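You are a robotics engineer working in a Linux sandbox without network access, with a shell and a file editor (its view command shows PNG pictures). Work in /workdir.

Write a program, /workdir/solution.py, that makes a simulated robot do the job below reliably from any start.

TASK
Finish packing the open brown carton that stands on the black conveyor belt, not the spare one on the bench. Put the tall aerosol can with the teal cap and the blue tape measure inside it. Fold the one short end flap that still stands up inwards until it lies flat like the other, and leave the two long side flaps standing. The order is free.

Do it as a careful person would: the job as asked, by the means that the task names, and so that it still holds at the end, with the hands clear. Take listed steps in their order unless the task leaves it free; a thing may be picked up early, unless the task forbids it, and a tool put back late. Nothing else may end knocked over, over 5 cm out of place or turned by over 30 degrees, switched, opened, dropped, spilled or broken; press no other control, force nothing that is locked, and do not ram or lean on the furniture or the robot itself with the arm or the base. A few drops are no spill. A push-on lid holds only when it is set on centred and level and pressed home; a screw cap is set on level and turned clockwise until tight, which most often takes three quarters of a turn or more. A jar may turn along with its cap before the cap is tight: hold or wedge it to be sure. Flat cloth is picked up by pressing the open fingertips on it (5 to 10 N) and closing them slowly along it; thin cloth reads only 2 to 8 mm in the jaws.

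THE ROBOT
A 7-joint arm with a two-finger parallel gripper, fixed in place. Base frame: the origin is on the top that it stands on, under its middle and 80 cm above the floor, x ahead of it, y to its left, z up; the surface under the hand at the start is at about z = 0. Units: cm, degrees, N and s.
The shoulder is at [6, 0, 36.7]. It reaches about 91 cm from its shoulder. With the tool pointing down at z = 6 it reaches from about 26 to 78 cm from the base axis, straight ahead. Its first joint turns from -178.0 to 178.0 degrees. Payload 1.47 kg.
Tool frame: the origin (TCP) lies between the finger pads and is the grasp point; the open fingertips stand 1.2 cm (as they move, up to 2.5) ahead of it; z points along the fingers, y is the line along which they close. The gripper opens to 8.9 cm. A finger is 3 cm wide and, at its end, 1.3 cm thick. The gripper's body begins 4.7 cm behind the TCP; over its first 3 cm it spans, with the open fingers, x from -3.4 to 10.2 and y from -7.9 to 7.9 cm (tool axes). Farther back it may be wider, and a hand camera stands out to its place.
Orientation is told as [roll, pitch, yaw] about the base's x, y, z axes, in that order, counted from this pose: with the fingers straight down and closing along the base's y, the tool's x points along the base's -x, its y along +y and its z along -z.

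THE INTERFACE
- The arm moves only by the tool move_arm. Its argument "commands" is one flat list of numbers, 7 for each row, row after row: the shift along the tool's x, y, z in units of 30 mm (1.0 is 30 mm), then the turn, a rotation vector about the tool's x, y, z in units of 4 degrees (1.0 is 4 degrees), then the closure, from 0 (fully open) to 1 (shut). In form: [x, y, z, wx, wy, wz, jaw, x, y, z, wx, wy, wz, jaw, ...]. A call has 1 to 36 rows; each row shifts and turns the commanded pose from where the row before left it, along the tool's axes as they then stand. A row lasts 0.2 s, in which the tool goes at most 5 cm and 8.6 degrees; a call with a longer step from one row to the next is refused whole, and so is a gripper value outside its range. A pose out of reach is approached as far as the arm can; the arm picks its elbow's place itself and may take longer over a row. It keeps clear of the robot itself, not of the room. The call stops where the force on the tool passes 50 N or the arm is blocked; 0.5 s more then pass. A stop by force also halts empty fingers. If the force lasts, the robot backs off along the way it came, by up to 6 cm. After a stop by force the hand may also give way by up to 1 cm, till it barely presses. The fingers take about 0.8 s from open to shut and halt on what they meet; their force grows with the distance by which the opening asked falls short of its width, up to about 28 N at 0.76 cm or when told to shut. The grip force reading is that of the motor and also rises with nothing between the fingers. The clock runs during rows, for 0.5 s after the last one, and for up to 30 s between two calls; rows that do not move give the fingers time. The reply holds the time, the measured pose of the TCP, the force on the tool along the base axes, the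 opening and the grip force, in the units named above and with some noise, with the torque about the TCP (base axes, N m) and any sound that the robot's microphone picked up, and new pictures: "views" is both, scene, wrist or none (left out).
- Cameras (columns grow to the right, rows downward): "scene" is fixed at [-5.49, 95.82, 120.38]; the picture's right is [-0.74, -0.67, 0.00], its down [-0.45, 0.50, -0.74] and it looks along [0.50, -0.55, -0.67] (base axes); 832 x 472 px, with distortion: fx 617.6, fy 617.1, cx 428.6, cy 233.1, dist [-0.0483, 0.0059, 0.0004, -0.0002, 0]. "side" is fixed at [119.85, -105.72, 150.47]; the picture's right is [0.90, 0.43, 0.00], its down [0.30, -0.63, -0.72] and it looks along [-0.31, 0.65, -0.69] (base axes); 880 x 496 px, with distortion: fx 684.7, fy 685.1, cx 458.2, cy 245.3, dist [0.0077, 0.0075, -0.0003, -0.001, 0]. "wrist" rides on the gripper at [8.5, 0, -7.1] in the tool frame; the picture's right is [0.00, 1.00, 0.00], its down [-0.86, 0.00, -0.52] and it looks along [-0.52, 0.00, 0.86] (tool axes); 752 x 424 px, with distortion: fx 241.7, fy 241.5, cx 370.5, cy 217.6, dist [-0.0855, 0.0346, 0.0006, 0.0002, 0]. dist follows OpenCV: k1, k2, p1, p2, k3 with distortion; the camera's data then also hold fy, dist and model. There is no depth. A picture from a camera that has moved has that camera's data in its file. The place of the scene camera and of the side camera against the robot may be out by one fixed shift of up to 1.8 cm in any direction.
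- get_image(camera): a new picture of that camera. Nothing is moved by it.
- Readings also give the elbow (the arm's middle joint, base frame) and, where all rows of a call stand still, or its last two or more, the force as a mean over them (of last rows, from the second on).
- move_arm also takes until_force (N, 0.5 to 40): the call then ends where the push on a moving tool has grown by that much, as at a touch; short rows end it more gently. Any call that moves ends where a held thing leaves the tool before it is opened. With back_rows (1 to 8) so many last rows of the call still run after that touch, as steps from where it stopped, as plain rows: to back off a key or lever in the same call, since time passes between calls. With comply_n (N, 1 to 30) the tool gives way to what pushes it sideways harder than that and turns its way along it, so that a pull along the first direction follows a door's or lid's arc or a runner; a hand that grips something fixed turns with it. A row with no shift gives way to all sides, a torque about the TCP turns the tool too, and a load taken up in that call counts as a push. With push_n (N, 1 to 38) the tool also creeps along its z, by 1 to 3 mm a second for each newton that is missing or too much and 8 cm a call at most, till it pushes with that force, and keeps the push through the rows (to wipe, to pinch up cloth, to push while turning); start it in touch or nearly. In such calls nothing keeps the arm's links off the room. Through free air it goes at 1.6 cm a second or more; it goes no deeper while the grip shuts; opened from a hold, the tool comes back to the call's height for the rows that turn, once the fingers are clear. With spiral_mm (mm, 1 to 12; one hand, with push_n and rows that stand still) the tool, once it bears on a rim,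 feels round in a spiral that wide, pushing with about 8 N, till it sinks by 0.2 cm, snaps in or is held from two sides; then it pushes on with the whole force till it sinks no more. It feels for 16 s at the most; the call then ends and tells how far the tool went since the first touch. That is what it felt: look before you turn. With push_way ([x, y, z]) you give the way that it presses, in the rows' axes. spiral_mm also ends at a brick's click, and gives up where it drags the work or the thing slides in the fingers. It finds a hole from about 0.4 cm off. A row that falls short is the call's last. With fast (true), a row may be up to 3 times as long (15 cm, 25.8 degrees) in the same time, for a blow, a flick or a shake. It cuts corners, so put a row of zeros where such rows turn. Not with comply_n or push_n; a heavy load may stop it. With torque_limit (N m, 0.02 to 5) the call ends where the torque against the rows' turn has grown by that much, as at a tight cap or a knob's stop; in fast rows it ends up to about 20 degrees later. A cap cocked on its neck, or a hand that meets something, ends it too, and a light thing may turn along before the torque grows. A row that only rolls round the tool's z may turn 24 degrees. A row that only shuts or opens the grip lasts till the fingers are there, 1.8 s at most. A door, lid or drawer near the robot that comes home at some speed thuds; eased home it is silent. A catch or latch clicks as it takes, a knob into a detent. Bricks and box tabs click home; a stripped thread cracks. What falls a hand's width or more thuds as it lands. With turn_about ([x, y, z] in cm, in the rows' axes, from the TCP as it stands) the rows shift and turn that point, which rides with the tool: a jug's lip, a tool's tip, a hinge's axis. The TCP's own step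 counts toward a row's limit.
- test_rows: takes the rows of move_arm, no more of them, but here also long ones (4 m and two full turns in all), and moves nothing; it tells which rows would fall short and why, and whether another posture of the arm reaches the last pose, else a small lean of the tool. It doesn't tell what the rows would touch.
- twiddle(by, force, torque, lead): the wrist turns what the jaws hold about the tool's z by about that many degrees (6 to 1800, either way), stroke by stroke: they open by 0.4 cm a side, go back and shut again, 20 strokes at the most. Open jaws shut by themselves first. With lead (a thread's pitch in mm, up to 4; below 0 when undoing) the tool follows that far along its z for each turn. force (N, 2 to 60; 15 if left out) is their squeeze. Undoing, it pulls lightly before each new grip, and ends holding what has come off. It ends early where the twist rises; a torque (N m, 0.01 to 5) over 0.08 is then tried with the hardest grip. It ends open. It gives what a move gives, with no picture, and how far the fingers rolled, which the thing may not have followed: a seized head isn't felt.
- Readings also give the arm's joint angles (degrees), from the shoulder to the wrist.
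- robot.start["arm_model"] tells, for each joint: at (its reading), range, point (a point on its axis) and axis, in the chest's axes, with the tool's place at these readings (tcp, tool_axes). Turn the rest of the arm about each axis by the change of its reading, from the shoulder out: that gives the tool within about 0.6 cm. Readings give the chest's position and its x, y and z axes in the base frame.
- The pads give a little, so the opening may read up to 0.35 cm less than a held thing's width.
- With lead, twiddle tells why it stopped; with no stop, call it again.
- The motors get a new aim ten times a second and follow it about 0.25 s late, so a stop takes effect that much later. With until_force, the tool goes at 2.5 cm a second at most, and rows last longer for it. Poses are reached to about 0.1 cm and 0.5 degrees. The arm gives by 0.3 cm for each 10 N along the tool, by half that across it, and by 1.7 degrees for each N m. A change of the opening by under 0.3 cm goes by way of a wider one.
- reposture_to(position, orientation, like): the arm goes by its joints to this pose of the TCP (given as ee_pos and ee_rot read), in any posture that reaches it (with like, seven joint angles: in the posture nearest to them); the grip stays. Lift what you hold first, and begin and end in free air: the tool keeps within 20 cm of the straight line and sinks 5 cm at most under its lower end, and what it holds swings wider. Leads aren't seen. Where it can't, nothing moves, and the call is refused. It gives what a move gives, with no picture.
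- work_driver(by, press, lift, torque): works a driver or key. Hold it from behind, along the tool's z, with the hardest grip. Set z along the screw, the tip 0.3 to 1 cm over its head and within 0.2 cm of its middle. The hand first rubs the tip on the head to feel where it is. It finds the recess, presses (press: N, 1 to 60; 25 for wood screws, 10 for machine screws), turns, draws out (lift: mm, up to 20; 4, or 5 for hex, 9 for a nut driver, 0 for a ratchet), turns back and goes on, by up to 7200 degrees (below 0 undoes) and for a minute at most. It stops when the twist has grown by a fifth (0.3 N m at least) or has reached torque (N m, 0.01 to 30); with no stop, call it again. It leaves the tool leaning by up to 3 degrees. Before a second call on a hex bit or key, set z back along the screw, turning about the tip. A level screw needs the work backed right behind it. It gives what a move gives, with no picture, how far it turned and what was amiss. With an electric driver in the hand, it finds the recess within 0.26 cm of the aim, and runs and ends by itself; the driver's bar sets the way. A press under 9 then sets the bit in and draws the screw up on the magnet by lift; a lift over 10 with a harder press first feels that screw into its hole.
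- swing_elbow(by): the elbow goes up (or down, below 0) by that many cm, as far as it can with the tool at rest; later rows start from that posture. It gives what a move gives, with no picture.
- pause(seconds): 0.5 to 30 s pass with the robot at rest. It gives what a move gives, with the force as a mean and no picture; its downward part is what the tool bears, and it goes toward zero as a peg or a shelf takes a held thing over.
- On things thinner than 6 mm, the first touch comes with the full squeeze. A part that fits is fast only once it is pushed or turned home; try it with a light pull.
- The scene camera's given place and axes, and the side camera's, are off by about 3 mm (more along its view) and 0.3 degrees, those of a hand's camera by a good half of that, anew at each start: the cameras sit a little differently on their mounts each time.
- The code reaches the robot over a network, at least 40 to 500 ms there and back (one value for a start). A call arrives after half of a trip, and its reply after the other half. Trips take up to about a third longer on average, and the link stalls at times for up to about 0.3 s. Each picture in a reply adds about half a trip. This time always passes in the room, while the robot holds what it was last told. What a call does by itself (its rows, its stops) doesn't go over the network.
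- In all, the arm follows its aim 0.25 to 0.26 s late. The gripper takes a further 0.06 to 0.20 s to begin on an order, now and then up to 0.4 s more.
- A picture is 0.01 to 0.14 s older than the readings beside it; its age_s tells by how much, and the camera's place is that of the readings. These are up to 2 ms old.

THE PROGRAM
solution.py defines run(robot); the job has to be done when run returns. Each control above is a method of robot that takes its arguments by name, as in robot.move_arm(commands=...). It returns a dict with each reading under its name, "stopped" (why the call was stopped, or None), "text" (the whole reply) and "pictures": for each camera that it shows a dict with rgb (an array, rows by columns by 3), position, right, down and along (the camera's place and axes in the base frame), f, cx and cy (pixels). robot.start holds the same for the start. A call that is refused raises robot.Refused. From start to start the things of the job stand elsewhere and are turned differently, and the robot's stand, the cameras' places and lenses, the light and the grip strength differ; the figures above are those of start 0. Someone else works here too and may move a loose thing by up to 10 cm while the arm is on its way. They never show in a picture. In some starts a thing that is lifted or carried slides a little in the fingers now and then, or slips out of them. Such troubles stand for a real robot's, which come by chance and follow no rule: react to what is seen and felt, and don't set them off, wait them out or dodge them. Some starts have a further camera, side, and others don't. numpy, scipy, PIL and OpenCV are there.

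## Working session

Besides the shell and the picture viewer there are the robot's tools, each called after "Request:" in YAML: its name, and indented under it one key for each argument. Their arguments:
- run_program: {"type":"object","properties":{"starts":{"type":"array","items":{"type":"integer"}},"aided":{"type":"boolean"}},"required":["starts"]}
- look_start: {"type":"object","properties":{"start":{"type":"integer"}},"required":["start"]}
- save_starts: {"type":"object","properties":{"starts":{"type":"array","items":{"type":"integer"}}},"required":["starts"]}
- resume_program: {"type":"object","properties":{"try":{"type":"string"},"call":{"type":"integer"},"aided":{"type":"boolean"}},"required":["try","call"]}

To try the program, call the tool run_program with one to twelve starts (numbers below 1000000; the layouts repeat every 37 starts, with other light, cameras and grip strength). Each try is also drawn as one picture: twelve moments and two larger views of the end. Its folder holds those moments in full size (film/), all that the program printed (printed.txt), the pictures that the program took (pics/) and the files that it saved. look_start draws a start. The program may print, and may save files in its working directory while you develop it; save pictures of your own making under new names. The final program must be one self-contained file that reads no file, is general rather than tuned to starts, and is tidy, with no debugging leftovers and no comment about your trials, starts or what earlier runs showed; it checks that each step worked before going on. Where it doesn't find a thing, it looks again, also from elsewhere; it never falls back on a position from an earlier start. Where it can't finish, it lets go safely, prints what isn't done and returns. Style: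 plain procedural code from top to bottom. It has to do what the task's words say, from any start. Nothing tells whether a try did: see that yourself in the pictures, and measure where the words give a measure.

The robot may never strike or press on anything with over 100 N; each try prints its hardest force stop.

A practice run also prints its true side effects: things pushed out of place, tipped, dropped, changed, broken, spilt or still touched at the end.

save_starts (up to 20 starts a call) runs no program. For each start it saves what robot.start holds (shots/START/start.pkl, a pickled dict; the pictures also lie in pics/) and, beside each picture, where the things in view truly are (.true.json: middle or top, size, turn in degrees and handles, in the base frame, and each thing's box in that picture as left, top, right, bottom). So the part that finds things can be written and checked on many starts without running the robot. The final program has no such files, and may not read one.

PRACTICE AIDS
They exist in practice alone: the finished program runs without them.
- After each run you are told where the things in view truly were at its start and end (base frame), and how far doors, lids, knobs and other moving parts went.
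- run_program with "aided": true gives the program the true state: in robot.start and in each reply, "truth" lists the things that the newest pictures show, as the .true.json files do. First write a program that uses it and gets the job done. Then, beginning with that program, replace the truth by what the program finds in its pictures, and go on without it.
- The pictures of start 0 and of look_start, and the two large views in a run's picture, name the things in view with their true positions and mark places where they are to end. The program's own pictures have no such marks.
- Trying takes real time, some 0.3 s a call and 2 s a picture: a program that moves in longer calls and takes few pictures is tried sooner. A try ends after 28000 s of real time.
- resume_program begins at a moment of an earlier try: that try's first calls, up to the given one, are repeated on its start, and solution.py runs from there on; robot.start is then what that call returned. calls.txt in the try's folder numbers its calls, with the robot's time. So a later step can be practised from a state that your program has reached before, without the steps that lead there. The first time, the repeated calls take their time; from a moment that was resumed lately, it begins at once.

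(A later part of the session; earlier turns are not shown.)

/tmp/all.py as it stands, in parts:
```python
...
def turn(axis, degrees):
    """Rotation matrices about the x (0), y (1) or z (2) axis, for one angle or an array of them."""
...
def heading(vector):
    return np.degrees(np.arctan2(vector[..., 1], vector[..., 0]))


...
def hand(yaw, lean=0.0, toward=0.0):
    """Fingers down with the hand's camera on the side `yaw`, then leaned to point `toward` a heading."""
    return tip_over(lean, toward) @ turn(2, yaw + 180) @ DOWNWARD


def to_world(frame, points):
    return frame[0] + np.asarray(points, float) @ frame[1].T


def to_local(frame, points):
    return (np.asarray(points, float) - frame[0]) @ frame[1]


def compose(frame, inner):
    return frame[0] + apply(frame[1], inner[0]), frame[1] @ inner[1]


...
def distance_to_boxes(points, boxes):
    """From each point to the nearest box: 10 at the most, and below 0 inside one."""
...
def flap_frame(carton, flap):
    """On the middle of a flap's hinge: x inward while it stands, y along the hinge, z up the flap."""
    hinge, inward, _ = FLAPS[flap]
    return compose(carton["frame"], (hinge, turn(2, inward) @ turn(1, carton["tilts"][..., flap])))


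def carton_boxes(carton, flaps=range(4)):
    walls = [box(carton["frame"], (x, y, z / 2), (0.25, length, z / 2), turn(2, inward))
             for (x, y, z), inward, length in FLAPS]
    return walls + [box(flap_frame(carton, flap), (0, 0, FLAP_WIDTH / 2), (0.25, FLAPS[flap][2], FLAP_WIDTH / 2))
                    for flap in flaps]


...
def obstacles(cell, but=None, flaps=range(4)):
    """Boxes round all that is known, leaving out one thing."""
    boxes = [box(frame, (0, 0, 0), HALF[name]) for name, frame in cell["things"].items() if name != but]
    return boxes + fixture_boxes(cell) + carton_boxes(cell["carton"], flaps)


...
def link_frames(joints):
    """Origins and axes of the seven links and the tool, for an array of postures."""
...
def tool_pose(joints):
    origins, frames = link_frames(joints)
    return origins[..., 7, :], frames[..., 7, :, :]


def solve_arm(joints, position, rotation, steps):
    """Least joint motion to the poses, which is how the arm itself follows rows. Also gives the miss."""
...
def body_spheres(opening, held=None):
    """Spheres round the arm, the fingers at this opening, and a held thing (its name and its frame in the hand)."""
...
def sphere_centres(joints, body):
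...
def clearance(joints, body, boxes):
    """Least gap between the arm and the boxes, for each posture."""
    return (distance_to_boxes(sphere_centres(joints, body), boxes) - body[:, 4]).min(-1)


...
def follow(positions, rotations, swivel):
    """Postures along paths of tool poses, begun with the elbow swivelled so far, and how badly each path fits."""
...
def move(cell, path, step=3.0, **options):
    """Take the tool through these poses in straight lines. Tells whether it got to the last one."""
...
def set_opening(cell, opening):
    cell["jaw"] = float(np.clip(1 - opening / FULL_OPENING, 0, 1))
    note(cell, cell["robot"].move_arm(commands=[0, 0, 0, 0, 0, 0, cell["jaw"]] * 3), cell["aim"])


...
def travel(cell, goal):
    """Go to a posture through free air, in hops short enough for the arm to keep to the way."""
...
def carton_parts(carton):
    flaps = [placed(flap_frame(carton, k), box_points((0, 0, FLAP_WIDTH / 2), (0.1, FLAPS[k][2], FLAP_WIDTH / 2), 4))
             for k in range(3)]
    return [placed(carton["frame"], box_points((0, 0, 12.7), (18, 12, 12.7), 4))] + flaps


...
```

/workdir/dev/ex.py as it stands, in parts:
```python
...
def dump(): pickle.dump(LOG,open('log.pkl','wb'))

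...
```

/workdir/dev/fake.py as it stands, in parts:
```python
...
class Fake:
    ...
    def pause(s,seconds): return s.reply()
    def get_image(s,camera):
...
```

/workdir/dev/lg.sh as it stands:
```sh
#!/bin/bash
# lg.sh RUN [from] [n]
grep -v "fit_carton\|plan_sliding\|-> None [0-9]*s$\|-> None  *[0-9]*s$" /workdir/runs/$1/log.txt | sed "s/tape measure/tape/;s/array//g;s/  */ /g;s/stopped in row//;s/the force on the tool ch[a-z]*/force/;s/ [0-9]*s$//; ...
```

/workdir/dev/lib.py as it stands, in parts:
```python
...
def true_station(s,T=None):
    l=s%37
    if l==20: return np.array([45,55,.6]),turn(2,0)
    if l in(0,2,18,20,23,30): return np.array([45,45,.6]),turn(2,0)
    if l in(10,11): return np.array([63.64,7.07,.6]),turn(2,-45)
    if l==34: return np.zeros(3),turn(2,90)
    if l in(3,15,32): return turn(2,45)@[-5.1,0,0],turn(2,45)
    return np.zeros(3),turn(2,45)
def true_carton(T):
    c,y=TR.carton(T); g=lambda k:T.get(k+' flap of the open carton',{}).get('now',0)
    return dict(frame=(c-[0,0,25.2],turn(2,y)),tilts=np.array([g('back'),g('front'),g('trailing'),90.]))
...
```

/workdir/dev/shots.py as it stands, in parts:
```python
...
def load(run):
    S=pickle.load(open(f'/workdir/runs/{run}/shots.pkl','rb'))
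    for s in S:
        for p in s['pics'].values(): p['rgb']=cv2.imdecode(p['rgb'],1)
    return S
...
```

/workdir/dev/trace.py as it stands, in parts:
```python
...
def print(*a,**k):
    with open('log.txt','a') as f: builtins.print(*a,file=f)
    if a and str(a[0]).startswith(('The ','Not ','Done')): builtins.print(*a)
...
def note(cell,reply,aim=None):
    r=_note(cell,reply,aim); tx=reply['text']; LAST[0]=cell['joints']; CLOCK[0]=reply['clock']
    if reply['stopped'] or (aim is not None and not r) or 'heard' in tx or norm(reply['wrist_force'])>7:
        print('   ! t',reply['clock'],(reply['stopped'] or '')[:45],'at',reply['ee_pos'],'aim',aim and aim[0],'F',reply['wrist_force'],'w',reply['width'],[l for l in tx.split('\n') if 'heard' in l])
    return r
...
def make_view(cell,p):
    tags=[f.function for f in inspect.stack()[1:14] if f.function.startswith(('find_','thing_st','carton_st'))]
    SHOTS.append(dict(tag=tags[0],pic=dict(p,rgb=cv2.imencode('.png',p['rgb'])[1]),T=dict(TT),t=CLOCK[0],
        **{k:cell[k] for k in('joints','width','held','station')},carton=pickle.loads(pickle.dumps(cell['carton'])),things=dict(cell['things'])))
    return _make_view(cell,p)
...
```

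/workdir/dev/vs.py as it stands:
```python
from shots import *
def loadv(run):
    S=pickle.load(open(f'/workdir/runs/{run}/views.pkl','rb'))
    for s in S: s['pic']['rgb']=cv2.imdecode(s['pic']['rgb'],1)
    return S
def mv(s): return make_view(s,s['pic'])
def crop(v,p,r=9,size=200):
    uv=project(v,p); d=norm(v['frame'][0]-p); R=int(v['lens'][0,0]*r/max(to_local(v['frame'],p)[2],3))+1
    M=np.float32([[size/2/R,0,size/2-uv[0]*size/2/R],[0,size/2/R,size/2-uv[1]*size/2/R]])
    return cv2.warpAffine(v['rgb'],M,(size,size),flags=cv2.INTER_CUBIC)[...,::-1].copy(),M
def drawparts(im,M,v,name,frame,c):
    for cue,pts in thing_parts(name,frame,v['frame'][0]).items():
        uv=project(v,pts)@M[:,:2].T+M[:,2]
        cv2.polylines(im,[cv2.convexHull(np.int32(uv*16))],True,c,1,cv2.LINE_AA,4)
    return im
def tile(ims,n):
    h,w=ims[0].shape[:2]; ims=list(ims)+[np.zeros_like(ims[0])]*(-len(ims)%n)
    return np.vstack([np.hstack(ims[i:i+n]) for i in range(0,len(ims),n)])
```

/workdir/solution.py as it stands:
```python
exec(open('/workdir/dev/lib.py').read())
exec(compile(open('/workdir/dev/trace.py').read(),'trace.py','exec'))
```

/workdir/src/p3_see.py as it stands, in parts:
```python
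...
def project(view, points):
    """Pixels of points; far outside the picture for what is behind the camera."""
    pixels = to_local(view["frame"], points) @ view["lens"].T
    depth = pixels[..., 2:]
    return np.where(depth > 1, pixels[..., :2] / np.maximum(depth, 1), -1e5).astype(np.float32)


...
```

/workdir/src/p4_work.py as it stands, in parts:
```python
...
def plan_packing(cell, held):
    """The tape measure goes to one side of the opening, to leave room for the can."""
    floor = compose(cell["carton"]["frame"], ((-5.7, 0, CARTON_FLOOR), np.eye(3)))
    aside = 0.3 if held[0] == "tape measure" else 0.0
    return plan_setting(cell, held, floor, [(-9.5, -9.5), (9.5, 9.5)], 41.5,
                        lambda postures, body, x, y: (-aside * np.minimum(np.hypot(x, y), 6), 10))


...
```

```bash
cd /workdir/dev; export OMP_NUM_THREADS=1 OPENBLAS_NUM_THREADS=1; cat > t9.py <<'E'
from vs import *
import json
from PIL import Image
J=np.array([93.3, 44.2, 1.6, 98.6, 1.1, 46.5, 150.4])
S=loadv('013_start71')
for i,s in enumerate(S[:22]): print(i,s['t'],s['tag'],s['held'] and s['held'][0], s['carton'] and (s['carton']['frame'][0],heading(s['carton']['frame'][1][:,0]),s['carton']['tilts']))
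s=[x for x in S if x['t']<141 and x['carton']][-1]
ct=true_carton(s['T']); print(ct['frame'][0],heading(ct['frame'][1][:,0]),ct['tilts'])
body=body_spheres(4.5); C=sphere_centres(J,body)
for k in range(4):
    for nm,b in (('wall',carton_boxes(ct)[k]),('flap',carton_boxes(ct)[4+k])):
        d=distance_to_boxes(C,[b])-body[:,4]; i=d.argmin(); print(k,nm,'%.1f'%d[i],body[i],to_local(ct['frame'],C[i]))
ims=[]
for n in('101_scene','102_side'):
    p=json.load(open(f'/workdir/runs/020_start71/pics/{n}.json')); p['rgb']=np.array(Image.open(f'/workdir/runs/020_start71/pics/{n}.png').convert('RGB'))
    v=make_view(dict(width=4.5,held=None,joints=J),p)
    im,M=crop(v,link_frames(J)[0][5],22,800)
    for c,r in zip(C,body[:,4]):
        uv=project(v,c)@M[:,:2].T+M[:,2]; R=r*v['lens'][0,0]/to_local(v['frame'],c)[2]*M[0,0]
        cv2.circle(im,tuple(np.int32(uv)),int(R),(0,0,255),1,cv2.LINE_AA)
    for part in carton_parts(ct):
        uv=project(v,part)@M[:,:2].T+M[:,2]; cv2.polylines(im,[cv2.convexHull(np.int32(uv))],True,(0,255,0),1)
    ims.append(im)
cv2.imwrite('/workdir/m/w71.png',np.hstack(ims))
E
python t9.py
```

```text
0 0.0 find_station None None
1 0.0 find_station None None
2 0.0 find_station None None
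3 10.6 find_station None None
4 15.7 find_station None None
5 15.7 find_carton None None
6 15.7 find_carton None None
7 24.8 find_carton None None
8 30.7 find_carton None None
9 40.0 find_carton None None
10 50.5 find_thing None (array([ 0.3, 51.9,  0. ]), np.float64(178.582801916749), array([-2. , -1.8,  2.7, 90. ]))
11 50.5 find_thing None (array([ 0.3, 51.9,  0. ]), np.float64(178.582801916749), array([-2. , -1.8,  2.7, 90. ]))
12 62.1 find_thing None (array([ 0.3, 51.9,  0. ]), np.float64(178.582801916749), array([-2. , -1.8,  2.7, 90. ]))
13 68.1 find_thing None (array([ 0.3, 51.9,  0. ]), np.float64(178.582801916749), array([-2. , -1.8,  2.7, 90. ]))
14 74.7 find_at None (array([ 0.3, 51.9,  0. ]), np.float64(178.582801916749), array([-2. , -1.8,  2.7, 90. ]))
15 80.8 find_at None (array([ 0.3, 51.9,  0. ]), np.float64(178.582801916749), array([-2. , -1.8,  2.7, 90. ]))
16 87.9 find_at None (array([ 0.3, 51.9,  0. ]), np.float64(178.582801916749), array([-2. , -1.8,  2.7, 90. ]))
17 100.6 thing_stays None (array([ 0.3, 51.9,  0. ]), np.float64(178.582801916749), array([-2. , -1.8,  2.7, 90. ]))
18 108.2 thing_stays None (array([ 0.3, 51.9,  0. ]), np.float64(178.582801916749), array([-2. , -1.8,  2.7, 90. ]))
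19 130.4 carton_stays tape measure (array([ 0.3, 51.9,  0. ]), np.float64(178.582801916749), array([-2. , -1.8,  2.7, 90. ]))
20 162.6 find_inside None (array([ 0.3, 51.9,  0. ]), np.float64(178.582801916749), array([-2. , -1.8,  2.7, 90. ]))
21 165.8 find_inside None (array([ 0.3, 51.9,  0. ]), np.float64(178.582801916749), array([-2. , -1.8,  2.7, 90. ]))
[ 0.5 51.9  0. ] 178.8542371618249 [-3. -2.  3. 90.]
0 wall 5.4 [2.  5.  2.4 0.  4.6] [-2.1 28.  54.3]
0 flap 2.0 [  4.    0.    3.2 -11.9   3.7] [-5.5  7.8 40.8]
1 wall 1.8 [  7.   -4.    0.  -10.5   2.3] [ 1.7 -7.5 15.7]
1 flap 1.2 [ 5.   7.6 -0.5  0.   3.9] [-0.8 -6.6 30.7]
2 wall 5.4 [2.  5.  2.4 0.  4.6] [-2.1 28.  54.3]
2 flap 4.8 [ 4.   0.   6.7 -5.5  3.7] [-8.5  3.7 35.6]
3 wall 5.4 [2.  5.  2.4 0.  4.6] [-2.1 28.  54.3]
3 flap 3.0 [5.  6.6 5.  0.5 3.6] [-0.3 -4.7 25.5]
```

View /workdir/m/w71.png

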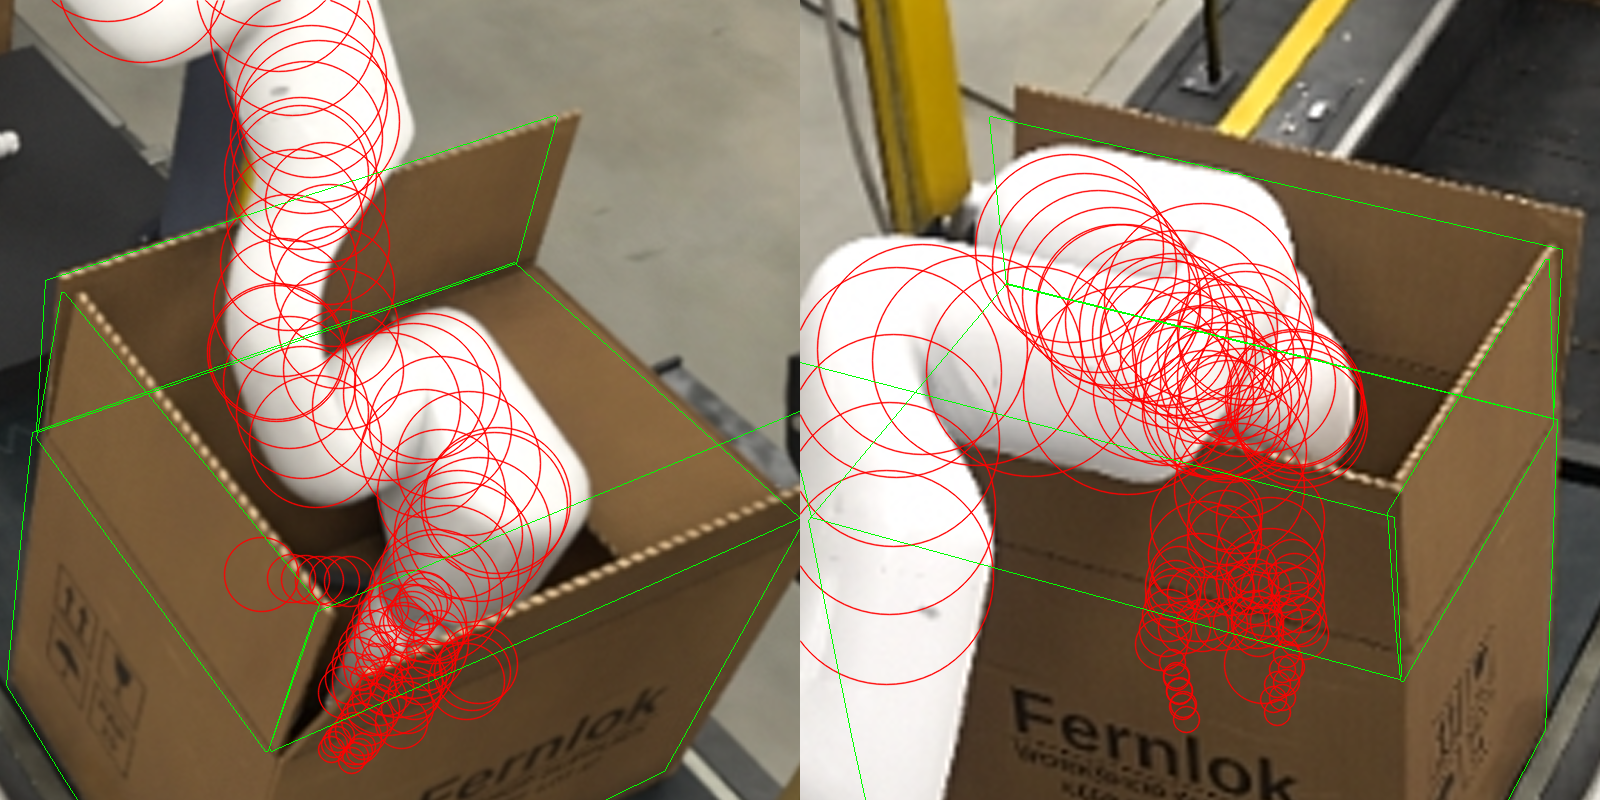

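```bash
cd /workdir; cat runs/019_start71/solution.py; cat runs/019_start71/printed.txt; sed -n 70,90p runs/013_start71/calls.txt; dev/lg.sh 013_start71 1 40
```

```text
exec(open('/workdir/dev/lib.py').read())
DEPTH_,SHORT=3.9,.25
def run(robot):
    cell={"robot":robot,"jaw":0.0,"held":None}; note(cell,robot.start)
    p,Rm=cell['aim']; xy=p*[1,1,0]
    def st():
        r=robot.get_image(camera='wrist'); T={t['name']:t for t in r['truth']}
        if 'lid' not in T or 'contact cleaner can' not in T: return 'unseen'
        l=np.array(T['lid']['centre']); c=np.array(T['contact cleaner can']['centre']); u=(l-c)/norm(l-c)
        return 'd%.1f t%.0f g%.1f'%((l+2.3*u-cell['pose'][0])@u,np.degrees(np.arccos(u[2])),norm(l-c))
    low=xy+(17-DEPTH_)*UP; move(cell,[(low,Rm)],step=1); set_opening(cell,6.6-SHORT); o=[st()]
    move(cell,[(low+20*UP,Rm)],step=2); o.append(st())
    for k in range(6):
        R=turn(2,25*(k%2==0)); move(cell,[(R@low+40*UP-R@[10,0,0],R@Rm)],step=3); o.append(st())
        if cell['width']<5: break
    print(' | '.join(o),cell['width'])
d3.8 t0 g7.2 | d3.9 t0 g7.2 | d3.9 t1 g7.2 | d3.4 t0 g7.3 | d3.4 t1 g7.2 | d3.0 t1 g7.2 | d3.0 t0 g7.2 | d3.0 t1 g7.2 6.5
70 114.4 s move_arm
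71 116.5 s move_arm
72 119.8 s move_arm
73 124.4 s reposture_to
74 126.2 s reposture_to
75 128.0 s reposture_to
76 130.4 s reposture_to
77 131.6 s pause
78 131.8 s get_image
79 148.9 s move_arm
80 150.9 s move_arm
81 152.6 s move_arm
82 158.7 s move_arm
83 160.4 s move_arm
84 162.6 s reposture_to
85 163.8 s pause
86 164.0 s get_image
87 165.8 s reposture_to
88 167.0 s pause
89 167.2 s get_image
90 169.6 s move_arm
15 find_station True err -0.3 0.5 0. -0.2
 ! refused it found no way there; nothing moved from 68.8 -32.2 10.4 108.2 26.1 86.1 -85.4 to 78.2 -12.2 14.8 88.8 16. 8
 35 travel False
 ! refused it found no way there; nothing moved from 68.8 -32.2 10.4 108.2 26.1 86.1 -85.4 to 79.7 -13.6 12.2 89.3 16.3 
 35 travel False
 ! refused it found no way there; nothing moved from 68.8 -32.2 10.4 108.2 26.1 86.1 -85.4 to 70.3 -13.1 23.4 90.6 13.5 
 35 travel False
 35 aim_camera False
40 find_carton True at 52.2 -0.6 89 -2. -1.8 2.7 err 0.3 1. 0.2 -0.3
 40 plan_packing cost -3.1 4.7 -3.9 0. -138.8 -7.8 37. 41. 
 40 plan_packing cost -2.6 -3.6 -0. 0. 60.6 -5. 58.3 39.7
 40 plan_fold cost -2.0 -0.1 9.5 101.6 0. 23.1 0.6
40 can_work_here True
 68 spot_thing tape 64.0 10.0 41.0 -3.0 17.0 -6.0 -8.0 36.0
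 87 fit_thing tape 10 180 0.699
 87 fit_thing tape 1 180 0.686
 87 find_at tape True at 64.2 11.2 2.8 up 0. 0. 1. err -0.1 0. 0. 1
 93 plan_grasp tape cost 0.8 -0.3 -1.1 0. 
 100 fit_thing tape 0 0 0.642
 100 fit_thing tape 4 20 0.614
 100 thing_stays tape True at 64.2 11.2 2.8 up 0. 0. 1. err -0.1 0. 0. 1
 108 fit_thing tape 0 0 0.738
 108 fit_thing tape 4 20 0.769
 108 thing_stays tape True at 64.2 11.2 2.8 up 0. 0. 1. err -0.1 0. 0. 1
 119 pick tape True
 119 plan_packing cost -2.7 5.2 -2.6 0. -152.2 -10.4 -7.1 19.6
 130 carton_stays True at 52.2 -0.6 89 -2. -1.8 2.7 err 0.3 1. 0.2 -0.3
 ! t 150.9 6: force at 0.93 54.39 5.83 aim 0.8 54.4 2.8 F -0.1 0.5 -2.3 w 3.21 
 165 fit_thing tape 17 180 0.773
 165 find_inside tape True at 0.8 53.9 4.2 up 0. 0. 1. err -0.2 0. 0.1 4
165 pack tape True
 187 spot_thing can 58.0 21.0
 204 fit_thing can 10 180 0.742
 204 fit_thing can 1 180 0.742
 204 find_at can True at 57.7 21. 8.2 up 0. 0. 1. err -0.1 0.2 0. 0
 210 plan_grasp can cost 1.8 -1. 0. 0.1
 216 fit_thing can 0 0 0.855
 216 fit_thing can 4 20 0.861
 216 thing_stays can True at 57.7 21. 8.2 up 0. 0. 1. err -0.1 0.2 0. 0
 224 fit_thing can 0 0 0.862
```

```bash
cd /workdir; cat > solution.py <<'E'
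exec(open('/workdir/dev/lib.py').read())
def run(robot):
    s=pickle.load(open('/workdir/runs/013_start71/views.pkl','rb'))[19]
    cell=dict(robot=robot,jaw=1.0,held=s['held'],station=s['station'],carton=s['carton'],things=s['things']); note(cell,robot.start)
    got={}
    def fake(path_of,rate,low,high,**k): got['p']=path_of
    globals()['plan']=fake
    plan_packing(cell,cell['held'])
    P,R=got['p'](*np.array([[5.2,-2.6,0.,-152.2,-10.4,-7.1,19.6]]).T[...,None])
    path=list(zip(P[0],R[0]))[::-1]
    fine=[]
    for a,b in zip(path[2:],path[3:]):
        n=int(norm(a[0]-b[0])/2)+1
        for k in range(1,n+1): fine.append((a[0]+(b[0]-a[0])*k/n,a[1]@Rotation.from_rotvec(Rotation.from_matrix(a[1].T@b[1]).as_rotvec()*k/n).as_matrix()))
    out=[]
    for p in [path[2]]+fine:
        move(cell,[p],until_force=5)
        r=robot.get_image(camera='scene'); T={t['name']:t for t in r['truth']}; ct=true_carton(T)
        body=body_spheres(4.5); C=sphere_centres(cell['joints'],body)
        d=distance_to_boxes(C,[carton_boxes(ct)[5]])-body[:,4]; i=d.argmin()
        print('z%.1f'%cell['pose'][0][2],ct['tilts'][:3],'gap %.1f'%d[i],body[i],to_local(ct['frame'],C[i]),ct['frame'][0])
        out.append((cell['joints'],ct))
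    pickle.dump(out,open('out.pkl','wb'))
E
```

```text
(no output)
```

Request:
resume_program:
  try: "013_start71"
  call: 78
  aided: true

```text
start 71: the program ran to its end; ended at 160 s after 34 calls; force stops 0; side effects: carton is still touched; carton near is still touched; tape measure is still touched; picture: runs/021_start71/film.png
truly, at the start (base frame, cm): contact cleaner can middle [57.8, 20.8, 7.5], turned -71.0 degrees; tape measure middle [64.3, 11.2, 2.7], turned 10.0 degrees; trailing flap of the open carton middle [18.0, 51.5, 30.9], turned to 3.0 degrees (shut 90.0, open 0.0); lid middle [57.8, 20.8, 14.7], turned -71.0 degrees
truly, at the end (base frame, cm): contact cleaner can middle [57.8, 20.8, 7.5], turned -71.0 degrees; open carton top [0.5, 52.0, 1.2], turned 179.0 degrees; tape measure middle [0.8, 54.3, 4.9], turned -56.0 degrees; trailing flap of the open carton middle [18.0, 52.5, 31.3], turned to 3.0 degrees (shut 90.0, open 0.0); open carton middle [0.5, 52.3, 13.2], turned 179.0 degrees; leading flap of the open carton middle [-11.6, 53.0, 25.6], turned to 89.6 degrees (shut 90.0, open 0.0); front flap of the open carton middle [0.8, 66.2, 31.1], turned to -14.5 degrees (shut 90.0, open 0.0); back flap of the open carton middle [0.2, 40.8, 32.1], turned to -3.0 degrees (shut 90.0, open 0.0); air valve middle [31.0, 55.0, 6.6], turned to 90.0 degrees (shut 0.0, open 90.0); main switch middle [31.0, 47.0, 6.6], turned to 90.0 degrees (shut 0.0, open 90.0); speed dial middle [31.0, 62.5, 6.6], turned to 45.0 degrees (shut 0.0, open 90.0); stop button middle [39.5, 52.0, 6.0], slid to -0.0 (shut 0.0, open 0.5); reset button middle [39.5, 57.5, 6.0], slid to -0.0 (shut 0.0, open 0.5); start button middle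 [39.5, 46.5, 6.0], slid to -0.0 (shut 0.0, open 0.5); jog button middle [39.5, 63.0, 6.0], slid to -0.0 (shut 0.0, open 0.5); arm button middle [39.5, 68.5, 6.0], slid to -0.0 (shut 0.0, open 0.5)
truly, parts that move: trailing flap of the open carton turns from 90 (shut) to 0 (open) degrees: 3 at the start, 3 to 3 on the way, 3 at the end; start button slides from 0 (shut) to 5 (open) mm: -0 at the start, -0 to -0 on the way, -0 at the end; main switch turns from 0 (shut) to 90 (open) degrees: 90 at the start, 90 to 90 on the way, 90 at the end; stop button slides from 0 (shut) to 5 (open) mm: -0 at the start, -0 to -0 on the way, -0 at the end; back flap of the open carton turns from 90 (shut) to 0 (open) degrees: -3 at the start, -3 to -3 on the way, -3 at the end; reset button slides from 0 (shut) to 5 (open) mm: -0 at the start, -0 to -0 on the way, -0 at the end; air valve turns from 0 (shut) to 90 (open) degrees: 90 at the start, 90 to 90 on the way, 90 at the end; jog button slides from 0 (shut) to 5 (open) mm: -0 at the start, -0 to -0 on the way, -0 at the end
z30.7 [-3. -2.  3.] gap 3.8 [ 7.  -4.   0.  -8.3  2.3] [ 1.9 -6.1 38.9] [ 0.5 51.9  0. ]
z28.9 [-3. -2.  3.] gap 3.5 [ 7.  -4.   0.  -8.3  2.3] [ 1.8 -6.2 37.2] [ 0.5 51.9  0. ]
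z27.4 [-3. -2.  3.] gap 3.2 [  7.   -4.    0.  -10.5   2.3] [ 1.8 -6.5 37.8] [ 0.5 51.9  0. ]
z25.8 [-3. -2.  3.] gap 3.0 [  7.   -4.    0.  -10.5   2.3] [ 1.9 -6.6 36. ] [ 0.5 51.9  0. ]
z24.1 [-3. -2.  3.] gap 2.7 [  7.   -4.    0.  -10.5   2.3] [ 1.9 -6.8 34.3] [ 0.5 51.9  0. ]
z22.6 [-3. -2.  3.] gap 2.5 [  7.   -4.    0.  -10.5   2.3] [ 1.7 -7.  32.8] [ 0.5 51.9  0. ]
z21.1 [-3. -2.  3.] gap 2.5 [  7.   -4.    0.  -10.5   2.3] [ 1.8 -7.  31.2] [ 0.5 51.9  0. ]
z19.6 [-3. -2.  3.] gap 2.3 [  7.   -4.    0.  -10.5   2.3] [ 1.9 -7.1 29.7] [ 0.5 51.9  0. ]
z18.0 [-3. -2.  3.] gap 2.2 [  7.   -4.    0.  -10.5   2.3] [ 1.8 -7.1 27.9] [ 0.5 51.9  0. ]
z16.2 [-3. -2.  3.] gap 2.1 [  7.   -4.    0.  -10.5   2.3] [ 2.  -7.1 26.1] [ 0.5 51.9  0. ]
z14.2 [-3.  -2.5  3. ] gap 2.3 [  7.   -4.    0.  -10.5   2.3] [ 1.9 -7.2 24.1] [ 0.5 51.9  0. ]
z12.4 [-3.  -4.8  3. ] gap 2.3 [ 5.   7.6 -0.5  0.   3.9] [-0.4 -6.3 37.3] [ 0.5 51.9  0. ]
z10.7 [-3. -7.  3.] gap 2.5 [ 5.   7.6 -0.5  0.   3.9] [-0.5 -6.4 35.6] [ 0.5 51.9  0. ]
z9.2 [ -3.  -10.1   3. ] gap 2.5 [5.  7.6 7.5 0.  3.9] [-0.5 -5.2 26.1] [ 0.5 51.9  0. ]
z7.5 [ -3.  -14.4   3. ] gap 2.2 [5.  7.6 5.  0.  3.9] [-0.5 -5.6 26.9] [ 0.5 51.9  0. ]
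z6.0 [ -3.  -14.4   3. ] gap 2.4 [5.  7.6 2.5 0.  3.9] [-0.5 -5.6 27.6] [ 0.5 52.6  0.3]
z5.9 [ -3.  -14.5   3. ] gap 2.4 [5.  7.6 2.5 0.  3.9] [-0.5 -5.5 27.5] [ 0.5 52.7  0.3]
```

```bash
cd /workdir/dev; export OMP_NUM_THREADS=1 OPENBLAS_NUM_THREADS=1; cat > t9.py <<'E'
from vs import *
O=pickle.load(open('/workdir/runs/021_start71/out.pkl','rb'))
for J,ct in O[9:]:
    o,f=link_frames(J); F=flap_frame(ct,1)
    n=F[1][:,0]; p=F[0]+.2*n; top=p+11.5*F[1][:,2]
    for L in (5,):
        nl=-n@f[L]; d=(o[L]-p)@n
        print(ct['tilts'][1],'normal(out) in link',np.round(nl,2).tolist(),'plane at %.2f'%d,'top edge',to_local((o[L],f[L]),top),'edge dir',np.round(F[1][:,1]@f[L],2).tolist())
E
python t9.py
```

```text
-2.0 normal(out) in link [0.99, -0.1, -0.1] plane at 13.90 top edge [14.3  2.7 -0.3] edge dir [-0.1, -0.01, -0.99]
-2.5 normal(out) in link [0.99, -0.1, -0.1] plane at 13.75 top edge [13.9  0.6 -0.1] edge dir [-0.1, -0.02, -0.99]
-4.8 normal(out) in link [0.99, -0.07, -0.1] plane at 13.87 top edge [13.9 -1.2 -0.2] edge dir [-0.1, -0.01, -0.99]
-7.0 normal(out) in link [0.99, -0.03, -0.1] plane at 13.99 top edge [14.  -3.  -0.1] edge dir [-0.1, -0.01, -0.99]
-10.1 normal(out) in link [1.0, 0.02, -0.1] plane at 14.11 top edge [14.3 -4.5  0.1] edge dir [-0.1, -0.01, -1.0]
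-14.4 normal(out) in link [0.99, 0.09, -0.1] plane at 14.12 top edge [14.8 -6.1 -0.1] edge dir [-0.1, -0.01, -0.99]
-14.4 normal(out) in link [0.99, 0.09, -0.1] plane at 14.08 top edge [14.9 -8.1 -0.2] edge dir [-0.1, -0.01, -0.99]
-14.5 normal(out) in link [0.99, 0.09, -0.1] plane at 14.10 top edge [14.9 -8.1 -0.2] edge dir [-0.1, -0.01, -0.99]
```

```bash
cd /workdir/dev; export OMP_NUM_THREADS=1 OPENBLAS_NUM_THREADS=1; cat > pr1.py <<'E'
from vs import *
s=pickle.load(open('/workdir/runs/013_start71/views.pkl','rb'))[19]
cell=dict(station=true_station(71),carton=true_carton(s['T']),things={'can':s['things']['can']},held=None)
cell['carton']['tilts'][:3]=0
body=body_spheres(0); L=body[:,0].astype(int)
rng=np.random.default_rng(1); out=[]
goods=box(cell['station'],(0,0,BENCH_Z),(200,200,13))
for it in range(60):
    J=rng.uniform([10,-60,-70,40,-150,-60,-150],[150,70,70,150,150,140,150],(20000,7))
    C=sphere_centres(J,body)
    for k in (0,2):
        fl=carton_boxes(cell['carton'],[k])[-1]; F=flap_frame(cell['carton'],k)
        d=distance_to_boxes(C,[fl])-body[:,4]; i=d.argmin(1); g=d.min(1)
        loc=to_local(F,C[np.arange(len(J)),i])
        ok=(np.abs(g+.6)<1.2)&(loc[:,0]<-.5)&(np.abs(loc[:,1])<FLAPS[k][2]-4)&(loc[:,2]>5.5)&(loc[:,2]<12)
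        for j in np.flatnonzero(ok):
            l=L[i[j]]
            if l<4 or (l==7 and body[i[j],3]>-5.5): continue
            if d[j][L!=l].min()<g[j]+3.2: continue
            rest=obstacles(cell,flaps=[f for f in range(4) if f!=k])+[goods]
            if clearance(J[j],body,rest)<g[j]+3.4: continue
            p,R=tool_pose(J[j]); n=F[1][:,0]
            J0,miss=solve_arm(J[j:j+1],(p-n*(5.2-g[j]))[None],R[None],6)
            if miss[0]>.1 or (J0[0]<JOINT_MIN).any() or (J0[0]>JOINT_MAX).any(): continue
            if clearance(J0[0],body,obstacles(cell)+[goods])<4.4: continue
            if norm(p[:2])<24: continue
            fr=link_frames(J[j])[1][l]
            out.append((l,k,J0[0],n@fr,body[i[j],1:4]))
print(len(out),[sum(o[0]==l for o in out) for l in(4,5,7)])
sel=[]
for l,N in((5,44),(4,40),(7,24)):
    O=[o for o in out if o[0]==l]; X=np.array([np.r_[o[3],o[4]/16] for o in O])
    d=np.full(len(O),9.); j=X[:,0].argmax()
    for _ in range(N):
        sel.append(O[j]); d=np.minimum(d,norm(X-X[j],axis=1)); j=d.argmax()
    print(l,d.max())
# order by nearness
order=[sel.pop(0)]
while sel:
    j=np.argmin([np.abs(o[2]-order[-1][2]).sum() for o in sel]); order.append(sel.pop(j))
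pickle.dump(order,open('/workdir/m/probes.pkl','wb'))
E
time python pr1.py
cd ..; cat > solution.py <<'E'
exec(open('/workdir/dev/lib.py').read())
def run(robot):
    T={t['name']:t for t in robot.start['truth']}
    cell=dict(robot=robot,jaw=0.0,held=None,station=true_station(71),things={'can':(np.array([57.8,20.8,8.2]),np.eye(3))}); note(cell,robot.start)
    def read():
        for c in('scene',):
            T.update({t['name']:t for t in robot.get_image(camera=c)['truth']})
        cell['carton']=true_carton(T); return cell['carton']
    read(); set_opening(cell,0); out=[]; body=body_spheres(0); globals()['GOODS_HEIGHT']=13
    home=np.array([80,-20,0,100,0,110,0.])
    def go(J): return travel(cell,J) or (travel(cell,home) and travel(cell,J))
    def erect(k):
        c=cell['carton']; F=compose(c['frame'],(FLAPS[k][0],turn(2,FLAPS[k][1])))
        R=hand(heading(F[1][:,1])+(0 if k==0 else 180)); y=0 if k==2 else 3
        P=np.array([to_world(F,p) for p in[(9,y,20),(9,y,11),(0.9,y,11),(4,y,11),(4,y,20)]])
        post,mis=follow(P[None],np.broadcast_to(R,(1,5,3,3)),np.zeros(1))
        if go(post[0,0]): move(cell,[(p,R) for p in P],step=1.5,until_force=8)
        read()
    for n,(l,k,J0,_,_) in enumerate(pickle.load(open('/workdir/m/probes.pkl','rb'))):
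        if cell['carton']['tilts'][k]>7: erect(k)
        if not go(J0): continue
        before=read(); F=flap_frame(before,k); p,R=cell['aim']
        g=clearance(cell['joints'],body,[carton_boxes(before,[k])[-1]])
        d=F[1][:,0]*(min(g,7)+.7)
        move(cell,[(p+d,R)],step=.8); robot.pause(seconds=.5); after=read()
        out.append(dict(l=l,k=k,J=cell['joints'],before=before,after=after,g=g)); pickle.dump(out,open('out.pkl','wb'))
        move(cell,[(p,R)],step=2)
    print(len(out))
E
```

```text
Traceback (most recent call last):
  File "/workdir/dev/pr1.py", line 3, in <module>
    cell=dict(station=true_station(71),carton=true_carton(s['T']),things={'can':s['things']['can']},held=None)
                                                                                ~~~~~~~~~~~^^^^^^^
KeyError: 'can'

real	0m0.847s
user	0m0.692s
sys	0m0.113s
```

```bash
cd /workdir/dev; export OMP_NUM_THREADS=1 OPENBLAS_NUM_THREADS=1; sed -i "s/s\['things'\]\['can'\]/(np.array([57.8,20.8,8.2]),np.eye(3))/" pr1.py; time python pr1.py
```

```text
174 [np.int64(10), np.int64(52), np.int64(112)]
5 0.05903558757789176
4 0.0
7 0.4182651668051026
real	0m20.044s
user	0m17.100s
sys	0m2.917s
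```

```bash
cd /workdir/dev; export OMP_NUM_THREADS=1 OPENBLAS_NUM_THREADS=1; sed -i "s/range(60)/range(500)/;s/g\[j\]+3.2/g[j]+(1.6 if l==4 else 2.4)/;s/g\[j\]+3.4/g[j]+3.0/;s/if l<4 or/if l<4 or (l==7 and it>100) or/" pr1.py; time python pr1.py; python - <<'E'
import pickle,numpy as np
np.set_printoptions(precision=1,suppress=True)
O=pickle.load(open('/workdir/m/probes.pkl','rb'))
for l in(4,5): print(l,' '.join(str(o[3]).replace(' ','').replace('0.','.')+('%d'%o[4][2] if l==4 else '') for o in O if o[0]==l))
E
```

```text
951 [np.int64(131), np.int64(586), np.int64(234)]
5 0.2824038500646206
4 0.10864366127863696
7 0.5503363720261141
4 [-.8.6.2]0 [-.7.7.1]0 [-.6.8-.]-5 [-.9.4.]-5 [-1..2.]0 [-1..2-.2]-5 [-.5.8-.3]-5 [-.5.8-.2]-5 [-.8.6-.1]-5 [-.8.7.]-5 [-.9.4.1]0 [-.9.5.]-5 [-.4.9-.4]-5 [-.5.8-.4]-5 [-.9.3-.3]-5 [-.8.5-.5]-7 [-.7.6-.4]-7 [-.9.4-.3]-7 [-.8.5-.3]-5 [-.6.6-.4]-5 [-.6.5-.6]-5 [-.9.1-.3]-5 [-1..1.1]0 [-1.-.1.1]0 [-.6.7.3]0 [-.9.5-.1]-5 [.6.8.2]0 [.4.9.3]0 [..9.4]0 [.21..2]0 [-.1.9.3]0 [.3.9.4]0 [.5.8.4]0 [.1..2]0 [.8.5-.1]0 [.1.9.4]0 [-.7.7-.3]-5 [-.9.4.3]0 [-.9.5.1]0 [-.21..2]0
5 [.9-.3-.1] [.6-.8.2] [.2-.7.7] [-.-1..2] [-.7-.7-.1] [-.3-.9.4] [-.-.7.7] [.3-.9.3] [-.1-.8-.5] [-.3-.7-.7] [-.-1.-.2] [.5-.8-.3] [.6-.6-.6] [.7-.7-.1] [.7-.6.4] [.4-.6.7] [-.2-.11.] [-.6-.3.7] [-.6.2.8] [-.3-.5.8] [.1-.4.9] [-.9-.4.3] [-.9..4] [.7.2-.6] [.7-.1-.7] [.3-.8-.6] [-.5-.7.5] [-.2-.9-.3] [-.1-1..1] [-.5-.9.2] [.4-.9-.1] [.2-.6-.8] [.2-.11.] [.4.4.9] [.1-.9-.4] [.8-.4-.5] [.5-.4-.8] [.7..7] [.5.2.8] [.5-.1.9] [.3-.2-.9] [.8.2.5] [.5-.4.8] [-.2.3.9]
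real	2m17.461s
user	2m4.332s
sys	0m13.072s
```

Request:
run_program:
  starts: [71]
  aided: true

```text
start 71: the program ran to its end; ended at 1764 s after 1027 calls; force stops 0; side effects: none; picture: runs/022_start71/film.png
truly, at the start (base frame, cm): contact cleaner can middle [57.8, 20.8, 7.5], turned -71.0 degrees; tape measure middle [64.3, 11.2, 2.7], turned 10.0 degrees; trailing flap of the open carton middle [18.0, 51.5, 30.9], turned to 3.0 degrees (shut 90.0, open 0.0); lid middle [57.8, 20.8, 14.7], turned -71.0 degrees
truly, at the end (base frame, cm): contact cleaner can middle [57.8, 20.8, 7.5], turned -71.0 degrees; tape measure middle [64.3, 11.2, 2.7], turned 10.0 degrees; trailing flap of the open carton middle [18.5, 51.7, 30.9], turned to -3.7 degrees (shut 90.0, open 0.0); back flap of the open carton middle [1.2, 38.7, 31.4], turned to 1.2 degrees (shut 90.0, open 0.0); front flap of the open carton middle [-0.5, 62.4, 31.4], turned to -2.1 degrees (shut 90.0, open 0.0); leading flap of the open carton middle [-11.6, 49.5, 25.2], turned to 89.2 degrees (shut 90.0, open 0.0); arm tip roller middle [0.0, 71.1, 49.5], turned to -0.0 degrees (shut 0.0, open 360.0); open carton middle [0.4, 50.4, 12.8], turned -176.0 degrees; main switch middle [31.0, 47.0, 6.6], turned to 90.0 degrees (shut 0.0, open 90.0)
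truly, parts that move: trailing flap of the open carton turns from 90 (shut) to 0 (open) degrees: 3 at the start, -9.8 to 34.2 on the way, -3.7 at the end; start button slides from 0 (shut) to 5 (open) mm: -0 at the start, -0 to -0 on the way, -0 at the end; stop button slides from 0 (shut) to 5 (open) mm: -0 at the start, -0 to -0 on the way, -0 at the end; reset button slides from 0 (shut) to 5 (open) mm: -0 at the start, -0 to -0 on the way, -0 at the end; jog button slides from 0 (shut) to 5 (open) mm: -0 at the start, -0 to -0 on the way, -0 at the end; arm button slides from 0 (shut) to 5 (open) mm: -0 at the start, -0 to -0 on the way, -0 at the end; air valve turns from 0 (shut) to 90 (open) degrees: 90 at the start, 90 to 90 on the way, 90 at the end; counter zero button slides from 0 (shut) to 5 (open) mm: -0 at the start, -0 to -0 on the way, -0 at the end
95
```

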